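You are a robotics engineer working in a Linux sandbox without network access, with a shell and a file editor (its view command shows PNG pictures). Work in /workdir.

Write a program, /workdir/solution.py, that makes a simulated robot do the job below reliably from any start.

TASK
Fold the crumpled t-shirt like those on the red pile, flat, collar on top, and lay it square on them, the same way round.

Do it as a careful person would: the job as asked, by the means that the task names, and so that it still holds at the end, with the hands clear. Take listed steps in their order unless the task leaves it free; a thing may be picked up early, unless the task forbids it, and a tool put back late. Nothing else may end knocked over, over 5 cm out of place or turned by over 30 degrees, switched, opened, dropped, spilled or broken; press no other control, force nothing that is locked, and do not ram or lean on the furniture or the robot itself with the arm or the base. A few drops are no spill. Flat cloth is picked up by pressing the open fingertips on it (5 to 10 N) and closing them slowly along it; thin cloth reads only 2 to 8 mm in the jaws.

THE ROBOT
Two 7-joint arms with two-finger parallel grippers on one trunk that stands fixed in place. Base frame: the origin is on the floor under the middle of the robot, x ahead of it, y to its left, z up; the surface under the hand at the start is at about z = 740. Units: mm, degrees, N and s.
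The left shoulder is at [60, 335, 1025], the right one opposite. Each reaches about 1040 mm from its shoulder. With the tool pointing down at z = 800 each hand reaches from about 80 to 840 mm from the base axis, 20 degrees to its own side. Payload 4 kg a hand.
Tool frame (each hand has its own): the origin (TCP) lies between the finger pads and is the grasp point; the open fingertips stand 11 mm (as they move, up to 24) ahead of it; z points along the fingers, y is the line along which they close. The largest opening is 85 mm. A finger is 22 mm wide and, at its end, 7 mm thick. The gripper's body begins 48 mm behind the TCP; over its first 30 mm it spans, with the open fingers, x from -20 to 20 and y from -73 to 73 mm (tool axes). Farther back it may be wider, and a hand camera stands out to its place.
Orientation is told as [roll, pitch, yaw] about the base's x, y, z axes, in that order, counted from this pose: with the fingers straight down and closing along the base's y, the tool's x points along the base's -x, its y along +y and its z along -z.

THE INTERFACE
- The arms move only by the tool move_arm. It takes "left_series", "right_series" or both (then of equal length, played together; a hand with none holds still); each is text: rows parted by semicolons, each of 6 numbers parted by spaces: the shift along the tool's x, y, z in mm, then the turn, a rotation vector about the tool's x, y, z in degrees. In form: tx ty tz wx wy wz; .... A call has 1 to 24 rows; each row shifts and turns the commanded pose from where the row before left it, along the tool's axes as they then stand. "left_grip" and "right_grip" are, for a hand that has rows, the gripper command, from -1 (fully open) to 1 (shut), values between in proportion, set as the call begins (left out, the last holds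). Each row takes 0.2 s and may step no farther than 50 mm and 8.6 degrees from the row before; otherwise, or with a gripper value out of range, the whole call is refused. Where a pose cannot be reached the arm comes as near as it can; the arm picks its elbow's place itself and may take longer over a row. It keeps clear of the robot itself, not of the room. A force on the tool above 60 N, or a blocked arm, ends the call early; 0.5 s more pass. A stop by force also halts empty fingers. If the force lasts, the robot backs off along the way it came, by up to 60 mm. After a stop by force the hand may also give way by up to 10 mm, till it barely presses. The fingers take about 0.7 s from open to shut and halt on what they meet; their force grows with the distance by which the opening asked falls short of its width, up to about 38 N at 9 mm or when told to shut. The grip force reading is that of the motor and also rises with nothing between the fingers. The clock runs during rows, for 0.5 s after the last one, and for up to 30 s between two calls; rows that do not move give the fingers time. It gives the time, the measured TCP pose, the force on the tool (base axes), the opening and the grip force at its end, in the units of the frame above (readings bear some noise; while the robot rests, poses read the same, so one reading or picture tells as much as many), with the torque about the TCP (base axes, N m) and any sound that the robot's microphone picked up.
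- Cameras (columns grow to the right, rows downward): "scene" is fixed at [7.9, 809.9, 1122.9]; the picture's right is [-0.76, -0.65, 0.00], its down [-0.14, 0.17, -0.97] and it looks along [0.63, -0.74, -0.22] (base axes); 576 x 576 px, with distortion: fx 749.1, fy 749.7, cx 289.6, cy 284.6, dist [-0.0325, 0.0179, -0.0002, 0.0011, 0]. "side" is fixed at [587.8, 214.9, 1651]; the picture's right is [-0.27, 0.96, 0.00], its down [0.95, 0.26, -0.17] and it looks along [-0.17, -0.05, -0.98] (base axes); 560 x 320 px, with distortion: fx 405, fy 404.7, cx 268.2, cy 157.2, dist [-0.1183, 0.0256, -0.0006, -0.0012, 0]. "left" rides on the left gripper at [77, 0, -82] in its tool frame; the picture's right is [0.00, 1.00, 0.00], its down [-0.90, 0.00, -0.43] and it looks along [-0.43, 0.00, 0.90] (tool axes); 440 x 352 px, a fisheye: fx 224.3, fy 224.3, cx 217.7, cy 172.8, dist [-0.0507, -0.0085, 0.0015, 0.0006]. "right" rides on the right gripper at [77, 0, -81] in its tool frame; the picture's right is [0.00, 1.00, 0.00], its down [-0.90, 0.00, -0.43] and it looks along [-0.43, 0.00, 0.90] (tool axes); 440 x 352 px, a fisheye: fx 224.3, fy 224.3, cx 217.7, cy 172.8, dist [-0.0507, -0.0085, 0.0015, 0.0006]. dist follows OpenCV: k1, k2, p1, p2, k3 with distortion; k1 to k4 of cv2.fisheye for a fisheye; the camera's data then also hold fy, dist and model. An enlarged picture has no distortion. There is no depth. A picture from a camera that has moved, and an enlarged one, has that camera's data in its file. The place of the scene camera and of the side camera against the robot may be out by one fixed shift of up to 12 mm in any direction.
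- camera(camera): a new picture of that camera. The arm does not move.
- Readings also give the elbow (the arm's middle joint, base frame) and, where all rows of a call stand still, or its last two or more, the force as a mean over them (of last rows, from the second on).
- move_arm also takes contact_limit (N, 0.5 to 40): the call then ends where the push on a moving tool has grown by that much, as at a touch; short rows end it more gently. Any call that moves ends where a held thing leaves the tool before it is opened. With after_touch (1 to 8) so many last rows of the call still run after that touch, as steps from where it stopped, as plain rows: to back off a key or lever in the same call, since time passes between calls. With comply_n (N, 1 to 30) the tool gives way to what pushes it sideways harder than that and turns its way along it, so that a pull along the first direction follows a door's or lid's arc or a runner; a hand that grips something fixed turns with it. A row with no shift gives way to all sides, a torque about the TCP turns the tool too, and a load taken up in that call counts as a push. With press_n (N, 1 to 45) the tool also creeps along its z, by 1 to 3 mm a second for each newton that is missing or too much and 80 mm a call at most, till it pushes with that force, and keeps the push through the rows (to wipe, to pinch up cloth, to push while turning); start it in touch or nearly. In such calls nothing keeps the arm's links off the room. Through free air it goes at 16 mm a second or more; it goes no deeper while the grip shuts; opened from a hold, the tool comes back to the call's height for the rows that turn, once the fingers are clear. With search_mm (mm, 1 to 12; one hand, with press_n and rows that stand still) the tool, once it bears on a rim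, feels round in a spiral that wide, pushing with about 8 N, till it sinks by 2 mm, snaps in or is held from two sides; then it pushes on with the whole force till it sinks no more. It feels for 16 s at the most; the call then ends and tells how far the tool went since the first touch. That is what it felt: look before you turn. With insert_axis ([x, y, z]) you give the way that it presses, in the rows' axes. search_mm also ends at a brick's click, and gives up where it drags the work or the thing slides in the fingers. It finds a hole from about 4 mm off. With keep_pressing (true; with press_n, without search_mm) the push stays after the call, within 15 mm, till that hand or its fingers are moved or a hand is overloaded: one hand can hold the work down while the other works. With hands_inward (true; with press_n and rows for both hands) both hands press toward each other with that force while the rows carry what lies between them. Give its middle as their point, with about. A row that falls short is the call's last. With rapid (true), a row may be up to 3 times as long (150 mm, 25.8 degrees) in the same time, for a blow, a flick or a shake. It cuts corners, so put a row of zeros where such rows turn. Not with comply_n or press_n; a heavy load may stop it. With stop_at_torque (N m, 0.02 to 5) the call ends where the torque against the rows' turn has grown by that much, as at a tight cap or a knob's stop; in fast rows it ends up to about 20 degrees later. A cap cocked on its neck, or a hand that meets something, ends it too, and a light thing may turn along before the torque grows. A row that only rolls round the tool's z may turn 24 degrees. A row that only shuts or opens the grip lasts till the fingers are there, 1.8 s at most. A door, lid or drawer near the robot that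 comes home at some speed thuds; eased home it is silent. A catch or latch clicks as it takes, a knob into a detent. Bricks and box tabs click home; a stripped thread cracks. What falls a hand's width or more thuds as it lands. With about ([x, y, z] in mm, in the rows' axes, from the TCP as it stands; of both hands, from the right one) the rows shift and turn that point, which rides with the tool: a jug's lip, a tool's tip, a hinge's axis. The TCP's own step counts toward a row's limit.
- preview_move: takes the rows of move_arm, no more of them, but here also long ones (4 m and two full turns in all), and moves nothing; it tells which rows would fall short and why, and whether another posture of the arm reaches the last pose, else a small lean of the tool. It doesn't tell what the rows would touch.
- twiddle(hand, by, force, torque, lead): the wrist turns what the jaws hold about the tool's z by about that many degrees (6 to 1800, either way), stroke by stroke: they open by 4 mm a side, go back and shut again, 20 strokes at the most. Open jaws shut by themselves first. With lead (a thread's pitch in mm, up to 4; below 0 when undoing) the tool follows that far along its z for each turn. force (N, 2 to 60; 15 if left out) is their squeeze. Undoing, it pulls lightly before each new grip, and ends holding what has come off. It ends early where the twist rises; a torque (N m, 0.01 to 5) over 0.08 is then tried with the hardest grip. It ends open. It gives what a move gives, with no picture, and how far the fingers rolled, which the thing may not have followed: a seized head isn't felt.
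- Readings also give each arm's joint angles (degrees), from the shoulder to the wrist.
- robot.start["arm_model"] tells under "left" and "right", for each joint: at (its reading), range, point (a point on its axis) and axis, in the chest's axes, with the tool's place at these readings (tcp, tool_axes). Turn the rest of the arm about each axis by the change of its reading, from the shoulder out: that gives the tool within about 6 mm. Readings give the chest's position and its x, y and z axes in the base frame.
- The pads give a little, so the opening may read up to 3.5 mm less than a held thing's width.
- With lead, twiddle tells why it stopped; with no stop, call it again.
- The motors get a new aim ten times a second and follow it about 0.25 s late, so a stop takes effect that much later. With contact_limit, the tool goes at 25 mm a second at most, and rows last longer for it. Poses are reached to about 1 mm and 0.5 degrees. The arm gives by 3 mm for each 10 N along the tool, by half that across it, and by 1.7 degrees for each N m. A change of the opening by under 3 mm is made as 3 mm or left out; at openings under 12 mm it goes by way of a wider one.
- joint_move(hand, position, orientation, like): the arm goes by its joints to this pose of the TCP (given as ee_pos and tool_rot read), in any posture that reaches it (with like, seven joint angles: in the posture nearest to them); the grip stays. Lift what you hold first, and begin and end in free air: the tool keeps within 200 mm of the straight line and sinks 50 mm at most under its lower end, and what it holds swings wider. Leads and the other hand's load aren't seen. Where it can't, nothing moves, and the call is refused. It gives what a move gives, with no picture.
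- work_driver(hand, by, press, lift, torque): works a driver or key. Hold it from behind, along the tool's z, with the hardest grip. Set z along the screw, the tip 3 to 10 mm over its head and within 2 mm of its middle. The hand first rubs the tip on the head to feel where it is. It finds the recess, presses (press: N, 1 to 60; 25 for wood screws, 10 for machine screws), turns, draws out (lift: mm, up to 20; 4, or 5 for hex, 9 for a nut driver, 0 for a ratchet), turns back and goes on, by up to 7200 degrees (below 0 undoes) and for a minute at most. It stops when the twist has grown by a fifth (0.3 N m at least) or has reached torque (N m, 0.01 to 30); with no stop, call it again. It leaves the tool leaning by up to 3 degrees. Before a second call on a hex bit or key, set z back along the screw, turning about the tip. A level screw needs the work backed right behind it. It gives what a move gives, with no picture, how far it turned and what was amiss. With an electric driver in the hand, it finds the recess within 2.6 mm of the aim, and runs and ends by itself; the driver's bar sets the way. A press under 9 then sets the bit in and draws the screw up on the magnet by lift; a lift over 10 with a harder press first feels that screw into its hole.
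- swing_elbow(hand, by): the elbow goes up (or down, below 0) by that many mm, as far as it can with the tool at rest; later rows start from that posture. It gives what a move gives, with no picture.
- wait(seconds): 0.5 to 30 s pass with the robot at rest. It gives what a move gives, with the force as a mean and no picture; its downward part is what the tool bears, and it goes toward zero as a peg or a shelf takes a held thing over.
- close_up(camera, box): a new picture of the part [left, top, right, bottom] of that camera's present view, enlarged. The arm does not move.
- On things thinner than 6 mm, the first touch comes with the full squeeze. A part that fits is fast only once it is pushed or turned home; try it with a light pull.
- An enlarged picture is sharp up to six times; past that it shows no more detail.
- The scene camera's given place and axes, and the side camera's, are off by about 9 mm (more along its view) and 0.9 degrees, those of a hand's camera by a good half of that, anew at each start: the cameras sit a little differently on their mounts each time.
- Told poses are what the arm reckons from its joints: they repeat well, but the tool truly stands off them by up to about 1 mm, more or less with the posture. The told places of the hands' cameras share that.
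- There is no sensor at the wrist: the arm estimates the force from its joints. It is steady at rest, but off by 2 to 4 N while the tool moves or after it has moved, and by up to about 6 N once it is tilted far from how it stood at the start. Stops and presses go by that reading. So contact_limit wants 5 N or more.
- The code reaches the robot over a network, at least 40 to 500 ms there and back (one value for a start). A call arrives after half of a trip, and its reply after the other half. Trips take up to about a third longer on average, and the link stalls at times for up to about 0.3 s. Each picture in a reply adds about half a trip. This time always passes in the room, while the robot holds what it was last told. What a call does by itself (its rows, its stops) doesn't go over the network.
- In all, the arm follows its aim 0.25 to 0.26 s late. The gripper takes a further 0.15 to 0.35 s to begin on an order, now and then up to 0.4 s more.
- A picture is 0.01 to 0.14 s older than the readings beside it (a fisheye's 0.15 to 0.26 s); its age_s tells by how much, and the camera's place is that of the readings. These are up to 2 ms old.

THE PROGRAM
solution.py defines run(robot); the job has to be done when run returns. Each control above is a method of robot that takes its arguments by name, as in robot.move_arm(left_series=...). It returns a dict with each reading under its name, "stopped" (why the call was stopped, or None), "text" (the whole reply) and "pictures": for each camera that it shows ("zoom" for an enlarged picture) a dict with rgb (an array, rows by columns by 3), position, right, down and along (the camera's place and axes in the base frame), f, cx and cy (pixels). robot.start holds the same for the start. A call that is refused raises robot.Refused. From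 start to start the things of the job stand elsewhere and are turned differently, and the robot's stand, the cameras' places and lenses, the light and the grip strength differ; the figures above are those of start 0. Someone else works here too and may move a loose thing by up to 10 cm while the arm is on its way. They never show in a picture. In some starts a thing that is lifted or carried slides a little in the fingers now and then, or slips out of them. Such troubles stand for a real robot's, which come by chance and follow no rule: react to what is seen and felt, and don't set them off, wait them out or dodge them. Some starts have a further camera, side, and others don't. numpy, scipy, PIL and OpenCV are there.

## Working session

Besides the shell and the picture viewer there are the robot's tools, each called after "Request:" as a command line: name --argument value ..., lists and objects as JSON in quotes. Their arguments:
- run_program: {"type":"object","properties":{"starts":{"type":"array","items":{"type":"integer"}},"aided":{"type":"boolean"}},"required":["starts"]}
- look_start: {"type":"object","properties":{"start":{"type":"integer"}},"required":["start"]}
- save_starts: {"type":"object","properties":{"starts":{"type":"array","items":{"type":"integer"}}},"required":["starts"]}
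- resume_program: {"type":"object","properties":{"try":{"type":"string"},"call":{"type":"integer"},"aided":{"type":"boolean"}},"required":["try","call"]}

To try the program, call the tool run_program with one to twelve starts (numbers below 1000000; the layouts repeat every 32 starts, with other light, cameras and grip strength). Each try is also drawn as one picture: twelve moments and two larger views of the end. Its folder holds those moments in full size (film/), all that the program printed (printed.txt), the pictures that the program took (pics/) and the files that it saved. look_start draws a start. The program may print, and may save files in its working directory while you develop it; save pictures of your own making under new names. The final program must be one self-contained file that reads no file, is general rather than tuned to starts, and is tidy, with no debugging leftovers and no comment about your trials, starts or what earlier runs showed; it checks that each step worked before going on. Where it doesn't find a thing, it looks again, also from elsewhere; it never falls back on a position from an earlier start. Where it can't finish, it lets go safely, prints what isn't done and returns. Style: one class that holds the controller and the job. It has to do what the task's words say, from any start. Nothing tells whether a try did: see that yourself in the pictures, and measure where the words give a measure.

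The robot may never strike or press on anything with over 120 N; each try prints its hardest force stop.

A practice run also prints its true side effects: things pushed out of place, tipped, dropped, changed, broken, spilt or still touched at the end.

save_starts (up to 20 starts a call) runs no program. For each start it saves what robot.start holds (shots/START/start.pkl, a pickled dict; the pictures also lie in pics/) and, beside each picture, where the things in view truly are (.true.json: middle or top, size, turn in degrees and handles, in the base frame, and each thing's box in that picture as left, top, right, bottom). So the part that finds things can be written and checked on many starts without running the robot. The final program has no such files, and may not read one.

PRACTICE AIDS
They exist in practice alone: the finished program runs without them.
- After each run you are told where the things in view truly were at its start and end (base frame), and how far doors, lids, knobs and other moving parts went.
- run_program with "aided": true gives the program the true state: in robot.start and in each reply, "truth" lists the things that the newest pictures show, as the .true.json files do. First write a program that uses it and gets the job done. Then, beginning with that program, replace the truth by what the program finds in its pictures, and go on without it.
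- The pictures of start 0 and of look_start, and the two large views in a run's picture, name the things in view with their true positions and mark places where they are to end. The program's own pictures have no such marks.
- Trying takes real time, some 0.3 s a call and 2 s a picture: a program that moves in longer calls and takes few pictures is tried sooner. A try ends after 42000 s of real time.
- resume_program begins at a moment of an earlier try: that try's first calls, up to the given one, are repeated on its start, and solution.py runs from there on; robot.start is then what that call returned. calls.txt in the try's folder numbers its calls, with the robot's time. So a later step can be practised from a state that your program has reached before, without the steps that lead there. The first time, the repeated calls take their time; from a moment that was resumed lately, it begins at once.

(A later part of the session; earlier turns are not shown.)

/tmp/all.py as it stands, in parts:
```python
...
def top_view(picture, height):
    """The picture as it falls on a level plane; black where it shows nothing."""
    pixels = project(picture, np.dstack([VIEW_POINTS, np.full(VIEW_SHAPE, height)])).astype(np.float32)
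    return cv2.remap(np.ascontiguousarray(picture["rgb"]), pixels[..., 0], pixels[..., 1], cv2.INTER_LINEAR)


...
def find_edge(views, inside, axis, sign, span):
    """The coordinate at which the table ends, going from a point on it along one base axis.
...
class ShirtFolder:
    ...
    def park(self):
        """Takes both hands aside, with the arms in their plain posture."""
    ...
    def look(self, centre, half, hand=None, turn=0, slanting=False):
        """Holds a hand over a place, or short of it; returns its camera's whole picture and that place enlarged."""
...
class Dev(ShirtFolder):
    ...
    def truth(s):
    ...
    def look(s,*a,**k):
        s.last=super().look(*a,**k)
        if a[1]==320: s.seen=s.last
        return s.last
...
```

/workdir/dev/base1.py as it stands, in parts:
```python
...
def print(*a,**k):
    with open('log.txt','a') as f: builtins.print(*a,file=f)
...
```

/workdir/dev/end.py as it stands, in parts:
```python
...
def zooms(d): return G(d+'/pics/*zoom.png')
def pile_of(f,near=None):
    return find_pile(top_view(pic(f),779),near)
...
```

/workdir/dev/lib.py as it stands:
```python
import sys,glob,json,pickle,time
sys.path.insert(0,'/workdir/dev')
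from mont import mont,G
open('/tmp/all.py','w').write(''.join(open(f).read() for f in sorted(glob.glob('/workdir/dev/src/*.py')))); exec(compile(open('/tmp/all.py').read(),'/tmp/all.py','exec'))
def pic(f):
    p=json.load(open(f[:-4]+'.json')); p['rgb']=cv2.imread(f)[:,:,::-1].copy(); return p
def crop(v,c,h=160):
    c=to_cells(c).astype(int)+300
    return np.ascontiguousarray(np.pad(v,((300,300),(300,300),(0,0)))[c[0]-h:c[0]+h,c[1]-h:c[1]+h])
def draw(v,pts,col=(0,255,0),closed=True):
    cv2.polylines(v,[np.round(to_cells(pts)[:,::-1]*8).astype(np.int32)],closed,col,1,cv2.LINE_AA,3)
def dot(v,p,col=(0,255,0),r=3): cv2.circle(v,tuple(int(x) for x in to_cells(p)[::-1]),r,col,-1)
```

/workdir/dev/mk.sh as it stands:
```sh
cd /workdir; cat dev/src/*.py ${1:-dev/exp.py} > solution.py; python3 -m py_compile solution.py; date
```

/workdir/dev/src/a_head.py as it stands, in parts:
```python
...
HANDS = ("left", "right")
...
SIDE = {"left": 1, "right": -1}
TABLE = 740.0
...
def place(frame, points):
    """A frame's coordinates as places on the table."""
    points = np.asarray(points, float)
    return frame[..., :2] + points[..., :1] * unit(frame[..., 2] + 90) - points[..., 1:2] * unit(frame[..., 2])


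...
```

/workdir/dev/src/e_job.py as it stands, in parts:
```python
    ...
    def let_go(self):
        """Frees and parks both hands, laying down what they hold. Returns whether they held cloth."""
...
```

Request:
run_program --starts '[132,133,134,135,136,137,138,139,140,141]'

```text
start 132: the program ran to its end; ended at 1201 s after 420 calls; force stops 0; side effects: none; picture: runs/039_start132/film.png
truly, at the start (base frame, mm): red kids t-shirt middle [492.0, 9.0, 766.0], its own corners (two of the hem, then the upper outer ends) [[507.0, -4.0, 741.0], [494.0, 62.0, 741.0], [486.0, 103.0, 745.0], [530.0, -83.0, 741.0]], the middle of its top edge [531.0, 117.0, 741.0], 24% lying open; folded kids t-shirt middle [530.0, -348.0, 771.0], turned -123.0 degrees; folded kids t-shirt middle [538.0, -346.0, 750.0], turned -125.0 degrees
truly, at the end (base frame, mm): red kids t-shirt middle [514.0, -336.0, 792.0], its own corners (two of the hem, then the upper outer ends) [[645.0, -369.0, 791.0], [583.0, -437.0, 792.0], [550.0, -340.0, 794.0], [500.0, -379.0, 794.0]], the middle of its top edge [604.0, -383.0, 788.0], 28% lying open; folded kids t-shirt middle [530.0, -348.0, 771.0], turned -123.0 degrees; folded kids t-shirt middle [538.0, -346.0, 750.0], turned -125.0 degrees
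A step failed: a pinch got too little cloth.
The shirt lies folded on the pile.

start 133: the program ran to its end; ended at 1297 s after 494 calls; force stops 0; side effects: none; picture: runs/039_start133/film.png
truly, at the start (base frame, mm): red kids t-shirt middle [516.0, 114.0, 766.0], its own corners (two of the hem, then the upper outer ends) [[534.0, 110.0, 741.0], [491.0, 161.0, 741.0], [464.0, 193.0, 745.0], [593.0, 52.0, 741.0]], the middle of its top edge [496.0, 227.0, 741.0], 24% lying open; folded kids t-shirt middle [599.0, -186.0, 771.0], turned -93.0 degrees; folded kids t-shirt middle [609.0, -186.0, 750.0], turned -96.0 degrees
truly, at the end (base frame, mm): red kids t-shirt middle [592.0, -188.0, 793.0], its own corners (two of the hem, then the upper outer ends) [[705.0, -169.0, 790.0], [681.0, -251.0, 786.0], [646.0, -176.0, 788.0], [634.0, -239.0, 797.0]], the middle of its top edge [700.0, -197.0, 788.0], 28% lying open
The fold isn't neat enough: a part sticks out.
The shirt lies folded on the pile.

start 134: the program ran to its end; ended at 1850 s after 573 calls; force stops 0; side effects: none; picture: runs/039_start134/film.png
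truly, at the start (base frame, mm): red kids t-shirt middle [619.0, 192.0, 766.0], its own corners (two of the hem, then the upper outer ends) [[635.0, 182.0, 741.0], [613.0, 245.0, 741.0], [598.0, 285.0, 745.0], [670.0, 107.0, 741.0]], the middle of its top edge [640.0, 305.0, 741.0], 24% lying open; folded kids t-shirt middle [650.0, -76.0, 771.0], turned -122.0 degrees; folded kids t-shirt middle [658.0, -73.0, 750.0], turned -124.0 degrees
truly, at the end (base frame, mm): red kids t-shirt middle [642.0, -71.0, 793.0], its own corners (two of the hem, then the upper outer ends) [[771.0, -83.0, 792.0], [706.0, -182.0, 784.0], [705.0, -66.0, 793.0], [646.0, -131.0, 803.0]], the middle of its top edge [731.0, -121.0, 786.0], 26% lying open
The fold isn't neat enough: its size is off, a part sticks out.
The fold isn't neat enough: a part sticks out.
The shirt lies folded on the pile.

start 135: the program ran to its end; ended at 2198 s after 782 calls; force stops 0; side effects: none; picture: runs/039_start135/film.png
truly, at the start (base frame, mm): red kids t-shirt middle [610.0, 399.0, 766.0], its own corners (two of the hem, then the upper outer ends) [[627.0, 390.0, 741.0], [598.0, 451.0, 741.0], [580.0, 489.0, 745.0], [669.0, 319.0, 741.0]], the middle of its top edge [620.0, 513.0, 741.0], 24% lying open; folded kids t-shirt middle [617.0, 122.0, 771.0], turned -111.0 degrees; folded kids t-shirt middle [627.0, 126.0, 750.0], turned -114.0 degrees
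truly, at the end (base frame, mm): red kids t-shirt middle [609.0, 126.0, 793.0], its own corners (two of the hem, then the upper outer ends) [[731.0, 109.0, 793.0], [686.0, 44.0, 788.0], [644.0, 130.0, 795.0], [603.0, 57.0, 791.0]], the middle of its top edge [709.0, 89.0, 786.0], 25% lying open
A step failed: the cloth slipped from the fingers.
The fold isn't neat enough: a part sticks out.
A step failed: a side didn't fold under neatly.
The shirt lies folded on the pile.

start 136: the program ran to its end; ended at 2224 s after 879 calls; force stops 0; side effects: none; picture: runs/039_start136/film.png
truly, at the start (base frame, mm): red kids t-shirt middle [578.0, 23.0, 766.0], its own corners (two of the hem, then the upper outer ends) [[596.0, 18.0, 741.0], [559.0, 73.0, 741.0], [536.0, 108.0, 745.0], [648.0, -47.0, 741.0]], the middle of its top edge [572.0, 138.0, 741.0], 24% lying open; folded kids t-shirt middle [520.0, -339.0, 771.0], turned -112.0 degrees; folded kids t-shirt middle [529.0, -334.0, 750.0], turned -115.0 degrees
truly, at the end (base frame, mm): red kids t-shirt middle [508.0, -335.0, 793.0], its own corners (two of the hem, then the upper outer ends) [[629.0, -341.0, 787.0], [583.0, -424.0, 786.0], [577.0, -332.0, 790.0], [525.0, -397.0, 795.0]], the middle of its top edge [605.0, -380.0, 783.0], 27% lying open; folded kids t-shirt middle [520.0, -339.0, 771.0], turned -112.0 degrees; folded kids t-shirt middle [529.0, -334.0, 750.0], turned -115.0 degrees
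A step failed: the arms would fall short.
The fold isn't neat enough: its size is off, a part sticks out.
The fold isn't neat enough: a part sticks out.
A step failed: the cloth slipped from the fingers.
The shirt lies folded on the pile.

start 137: the program ran to its end; ended at 1161 s after 431 calls; force stops 0; side effects: none; picture: runs/039_start137/film.png
truly, at the start (base frame, mm): red kids t-shirt middle [473.0, 390.0, 766.0], its own corners (two of the hem, then the upper outer ends) [[492.0, 390.0, 741.0], [441.0, 433.0, 741.0], [409.0, 460.0, 745.0], [559.0, 342.0, 741.0]], the middle of its top edge [435.0, 499.0, 741.0], 24% lying open; folded kids t-shirt middle [400.0, 87.0, 771.0], turned -117.0 degrees; folded kids t-shirt middle [409.0, 90.0, 750.0], turned -120.0 degrees
truly, at the end (base frame, mm): red kids t-shirt middle [398.0, 92.0, 794.0], its own corners (two of the hem, then the upper outer ends) [[503.0, 73.0, 787.0], [470.0, 13.0, 786.0], [434.0, 70.0, 791.0], [435.0, 43.0, 790.0]], the middle of its top edge [487.0, 27.0, 784.0], 26% lying open
A step failed: the arms can't lay the shirt out.
A step failed: the right hand fell short.
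The shirt lies folded on the pile.

start 138: the program ran to its end; ended at 4079 s after 1293 calls; force stops 0; side effects: none; picture: runs/039_start138/film.png
truly, at the start (base frame, mm): red kids t-shirt middle [586.0, 334.0, 766.0], its own corners (two of the hem, then the upper outer ends) [[605.0, 330.0, 741.0], [563.0, 382.0, 741.0], [537.0, 415.0, 745.0], [661.0, 270.0, 741.0]], the middle of its top edge [571.0, 448.0, 741.0], 24% lying open; folded kids t-shirt middle [487.0, 22.0, 771.0], turned -95.0 degrees; folded kids t-shirt middle [497.0, 20.0, 750.0], turned -98.0 degrees
truly, at the end (base frame, mm): red kids t-shirt middle [481.0, 27.0, 793.0], its own corners (two of the hem, then the upper outer ends) [[597.0, 59.0, 793.0], [584.0, -10.0, 791.0], [526.0, 66.0, 795.0], [512.0, -16.0, 792.0]], the middle of its top edge [587.0, 9.0, 788.0], 26% lying open
A step failed: the arms can't lay the shirt out.
A step failed: the arms can't lay the shirt out.
A step failed: a pinch got too little cloth.
A step failed: the cloth slipped from the fingers.
A step failed: the arms would fall short.
A step failed: the arms would fall short.
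A step failed: the cloth slipped from the fingers.
A step failed: a pinch got too little cloth.
The shirt lies folded on the pile.

start 139: the program ran to its end; ended at 662 s after 207 calls; force stops 0; side effects: none; picture: runs/039_start139/film.png
truly, at the start (base frame, mm): red kids t-shirt middle [455.0, -17.0, 766.0], its own corners (two of the hem, then the upper outer ends) [[472.0, -24.0, 741.0], [440.0, 34.0, 741.0], [419.0, 71.0, 745.0], [519.0, -93.0, 741.0]], the middle of its top edge [458.0, 98.0, 741.0], 24% lying open; folded kids t-shirt middle [544.0, -444.0, 771.0], turned -68.0 degrees; folded kids t-shirt middle [552.0, -436.0, 750.0], turned -70.0 degrees
truly, at the end (base frame, mm): red kids t-shirt middle [526.0, -446.0, 794.0], its own corners (two of the hem, then the upper outer ends) [[613.0, -385.0, 783.0], [629.0, -458.0, 792.0], [571.0, -475.0, 791.0], [577.0, -454.0, 790.0]], the middle of its top edge [628.0, -399.0, 783.0], 27% lying open; folded kids t-shirt middle [544.0, -444.0, 771.0], turned -68.0 degrees; folded kids t-shirt middle [552.0, -436.0, 750.0], turned -70.0 degrees
The shirt lies folded on the pile.

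start 140: the program ran to its end; ended at 636 s after 239 calls; force stops 0; side effects: none; picture: runs/039_start140/film.png
truly, at the start (base frame, mm): red kids t-shirt middle [498.0, -101.0, 766.0], its own corners (two of the hem, then the upper outer ends) [[512.0, -114.0, 741.0], [503.0, -48.0, 741.0], [497.0, -6.0, 745.0], [530.0, -195.0, 741.0]], the middle of its top edge [543.0, 5.0, 741.0], 24% lying open; folded kids t-shirt middle [471.0, -324.0, 771.0], turned -90.0 degrees; folded kids t-shirt middle [481.0, -321.0, 750.0], turned -93.0 degrees
truly, at the end (base frame, mm): red kids t-shirt middle [456.0, -317.0, 793.0], its own corners (two of the hem, then the upper outer ends) [[543.0, -266.0, 791.0], [567.0, -357.0, 783.0], [500.0, -295.0, 787.0], [509.0, -344.0, 792.0]], the middle of its top edge [565.0, -311.0, 783.0], 27% lying open; folded kids t-shirt middle [471.0, -324.0, 771.0], turned -90.0 degrees; folded kids t-shirt middle [481.0, -321.0, 750.0], turned -93.0 degrees
The shirt lies folded on the pile.

start 141: the program ran to its end; ended at 855 s after 287 calls; force stops 0; side effects: none; picture: runs/039_start141/film.png
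truly, at the start (base frame, mm): red kids t-shirt middle [375.0, 17.0, 766.0], its own corners (two of the hem, then the upper outer ends) [[389.0, 4.0, 741.0], [381.0, 71.0, 741.0], [375.0, 112.0, 745.0], [406.0, -77.0, 741.0]], the middle of its top edge [421.0, 123.0, 741.0], 24% lying open; folded kids t-shirt middle [406.0, -319.0, 771.0], turned -89.0 degrees; folded kids t-shirt middle [416.0, -315.0, 750.0], turned -92.0 degrees
truly, at the end (base frame, mm): red kids t-shirt middle [396.0, -321.0, 793.0], its own corners (two of the hem, then the upper outer ends) [[508.0, -284.0, 784.0], [478.0, -386.0, 788.0], [437.0, -312.0, 786.0], [435.0, -359.0, 799.0]], the middle of its top edge [504.0, -312.0, 786.0], 28% lying open; folded kids t-shirt middle [406.0, -319.0, 771.0], turned -89.0 degrees; folded kids t-shirt middle [416.0, -315.0, 750.0], turned -92.0 degrees
A step failed: the cloth slipped from the fingers.
The shirt lies folded on the pile.
```

```bash
cd /workdir; cmp solution.py dev/solution039.py && echo same; python3 dev/end.py 'runs/039_*'; cat runs/039_*/printed.txt | sort | uniq -c; grep -nE "open\(|imwrite|pickle|truth|import " solution.py; grep -n "print(" solution.py | grep -v _print
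```

```text
same
start132 pile moved [-0. -0.] -0.1 size-189x229 [ 7. -7.] edges R,collar [  2. -11.] L,fold [4. 5.] out 10 turn -2.2 print [ 10. 137.]
start133 pile moved [-1. -1.] -0.2 size-189x229 [ 13. -12.] edges R,collar [14. -3.] L,fold [-2. -5.] out 10 turn -2.9 print [  6. 125.]
start134 pile moved [0. 0.] 0.2 size-189x229 [ 1. -9.] edges R,collar [  1. -10.] L,fold [-0. -1.] out 6 turn 1.7 print [ -1. 125.]
start135 pile moved [-0. -0.] 0.1 size-189x229 [-10. -12.] edges R,collar [-1. -6.] L,fold [-10.  -4.] out 4 turn -2.3 print [  4. 125.]
start136 pile moved [-0. -0.] -0.0 size-189x229 [11. -7.] edges R,collar [ 8. -9.] L,fold [2. 4.] out 7 turn -0.8 print [  1. 129.]
start137 pile moved [-2.  0.] 0.2 size-189x229 [-10. -13.] edges R,collar [-8. -5.] L,fold [-1. -8.] out 12 turn -1.3 print [ -2. 116.]
start138 pile moved [0. 0.] 0.2 size-189x229 [ -3. -15.] edges R,collar [-3. -7.] L,fold [ 0. -8.] out 9 turn -0.6 print [ -3. 123.]
start139 pile moved [-0.  0.] 0.1 size-189x229 [ 8. -2.] edges R,collar [-4. -7.] L,fold [13.  5.] out 10 turn -0.3 print [  8. 125.]
start140 pile moved [0. 0.] 0.2 size-189x229 [ 9. -7.] edges R,collar [ -1. -11.] L,fold [10.  4.] out 6 turn -0.3 print [ -1. 125.]
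start141 pile moved [-0.  0.] 0.3 size-189x229 [15. -0.] edges R,collar [ 9. -4.] L,fold [6. 4.] out 8 turn 0.5 print [  9. 123.]
      3 A step failed: a pinch got too little cloth.
      1 A step failed: a side didn't fold under neatly.
      3 A step failed: the arms can't lay the shirt out.
      3 A step failed: the arms would fall short.
      5 A step failed: the cloth slipped from the fingers.
      1 A step failed: the right hand fell short.
      4 The fold isn't neat enough: a part sticks out.
      2 The fold isn't neat enough: its size is off, a part sticks out.
     10 The shirt lies folded on the pile.
12:import itertools
13:from contextlib import suppress
15:import cv2
16:import numpy as np
17:from scipy import ndimage, optimize
18:from scipy.spatial.transform import Rotation
1261:        print(f"A step failed: {trouble}.")
1403:                print(f"The fold isn't neat enough: {amiss}.")
1417:    print(f"Not done: the shirt doesn't lie neatly on the pile ({amiss})." if amiss else "The shirt lies folded on the pile.")
```

View /workdir/dev/v.png

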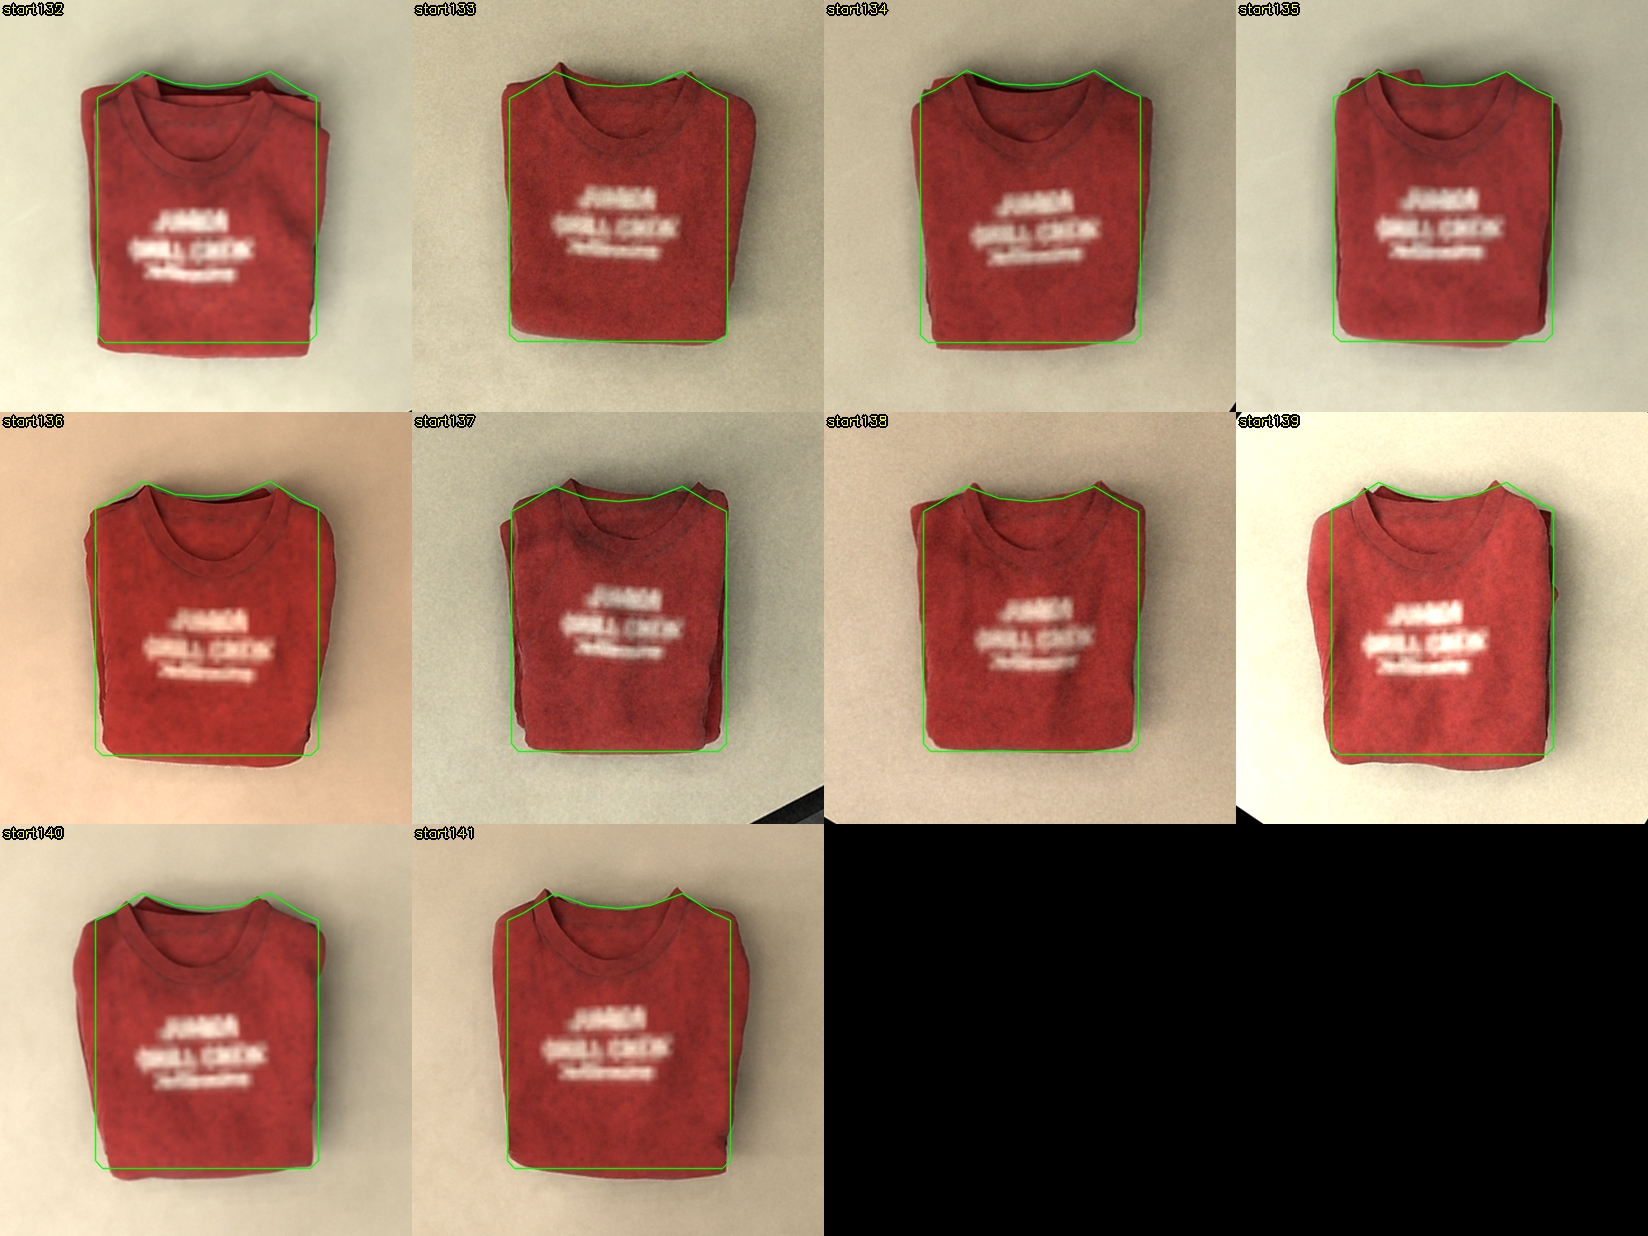

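```bash
cd /workdir && cat > dev/t5.py <<'E'
from end import *
d='runs/038_start128'; fr,size,_=pile_of(zooms(d)[7]); centre=place(fr,(0,size[1]/2))
views={'left':top_view(pic(d+'/pics/006_left.png'),TABLE),'right':top_view(pic(d+'/pics/007_right.png'),TABLE)}
ends = [find_edge([views[hand]], centre, 1, SIDE[hand], centre[0] + [-80, 250]) for hand in HANDS[::-1]]
edges = np.c_[[find_edge(views.values(), centre, 0, sign, ends) for sign in (-1, 1)], ends]
print(fr,size,edges)
open('/workdir/dev/exp.py','w').write(f'''
@guarded
def run(robot):
    s=Dev(robot); s.limit=900
    s.pile,s.pile_size,s.edges=np.array({fr.round(1).tolist()}),np.array({size.round(1).tolist()}),np.array({edges.tolist()}); s.pile_top=778
    s.let_go(); s.look(s.pile_middle,320); s.truth(); s.park()
''')
E
python3 dev/t5.py && sh dev/mk.sh
```

```text
[707.  -25.6  -6.3] [177.8 219.5] [[ 282. -500.]
 [1084. 1016.]]
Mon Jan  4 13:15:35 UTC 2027
```

Request:
resume_program --try "038_start128" --call 206 --aided true

```text
start 128: the program ran to its end; ended at 666 s after 17 calls; force stops 0; side effects: none; picture: runs/040_start128/film.png
truly, at the start (base frame, mm): red kids t-shirt middle [618.0, 325.0, 766.0], its own corners (two of the hem, then the upper outer ends) [[637.0, 324.0, 741.0], [587.0, 368.0, 741.0], [555.0, 396.0, 745.0], [703.0, 275.0, 741.0]], the middle of its top edge [582.0, 434.0, 741.0], 24% lying open; folded kids t-shirt middle [595.0, -15.0, 771.0], turned -96.0 degrees; folded kids t-shirt middle [605.0, -18.0, 750.0], turned -98.0 degrees
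truly, at the end (base frame, mm): red kids t-shirt middle [551.0, -324.0, 753.0], its own corners (two of the hem, then the upper outer ends) [[751.0, -404.0, 770.0], [507.0, -378.0, 749.0], [395.0, -176.0, 760.0], [566.0, -361.0, 741.0]], the middle of its top edge [461.0, -175.0, 748.0], 35% lying open
```

```bash
cd /workdir && cp dev/solution039.py solution.py && cmp solution.py runs/039_start141/solution.py && echo restored; sed 's/ q\[[^]]*\]//g' runs/040_*/log.txt | cut -c1-200
```

```text
restored
[   10] #1 t=623.8 let_go>grip 1r  L[625,546,791,-76,0,0] F[0.3,-0.5,0.3] w44.9
[   34] #2 t=626.0 let_go>rise 3r  L[625,545,909,-76,0,0] F[0.5,0.3,0.1] w44.9
[   61] #3 t=629.1 let_go>rise 3r  R[623,167,891,133,-3,-7] F[0.1,0.9,-1.4] w3.2
      ! right hand out of reach, approached as far as the arm can: row 3 (row 3: joint 4 at its end (1 is at the shoulder); short by 19.0 mm and 0.0 degrees)
[  103] #4 t=634.7 let_go>unwind 0r  L[430,620,1020,30,0,0] F[1.3,-0.8,0.3] w44.9
[  120] #5 t=637.1 let_go>put_down 6r  R[622,167,1160,133,-3,-31] F[-0.3,2.4,-1.4] w3.2
[  156] #6 t=642.5 let_go>put_down>unwind 0r  R[532,-250,1210,10,7,0] F[1.1,1.5,-2.0] w2.8
      plan ['right'] 0.4 0.2
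[  192] #7 t=647.8 put_down>draw_out>lay_down 19r  R[679,-429,791,10,5,3] F[0.0,1.5,-1.6] w2.8
[  220] #8 t=651.3 put_down>draw_out>lay_down 2r  R[717,-461,748,10,3,1] F[-1.0,2.1,2.5] w2.8
[  240] #9 t=653.7 draw_out>lay_down>grip 1r  R[718,-461,749,10,3,1] F[0.3,1.1,-1.0] w32.0
[  248] #10 t=654.9 draw_out>lay_down>leave 2r  R[726,-470,807,10,3,1] F[-0.1,1.2,-2.0] w32.0
[  250] #11 t=656.2 let_go>put_down>grip 1r  R[726,-470,807,10,3,1] F[0.0,1.0,-1.5] w44.9
[  251] #12 t=657.5 let_go>put_down>rise 3r  R[725,-471,909,10,3,0] F[1.5,2.0,-1.3] w44.9
[  252] #13 t=659.6 let_go>park>travel 4r  L[430,620,1020,30,0,0] F[0.7,-0.5,1.0] w44.9 R[430,-578,1022,-30,0,0] F[1.0,1.1,-2.1] w44.9
[  254] #14 t=662.0 look>look>travel 8r  L[430,620,1020,30,0,0] F[0.3,-0.6,0.8] w84.9 R[558,-37,1181,31,18,0] F[-0.2,2.2,-1.0] w84.9
   truth {'centre': [551.0, -324.0, 753.0], 'corners': [[372.0, -262.0, 760.0], [713.0, -465.0, 751.0], [766.0, -414.0, 746.0], [476.0, -165.0, 746.0]], 'top_z': 781.0, 'own_corners': [[751.0, -404.0,
  * PILE True [595. -15. -96.] was None
[  257] #17 t=665.5 park>travel 6r  L[430,620,1020,30,0,0] F[0.5,-0.2,0.6] w84.9 R[432,-579,1020,-30,0,0] F[0.8,0.0,-0.8] w84.9
```

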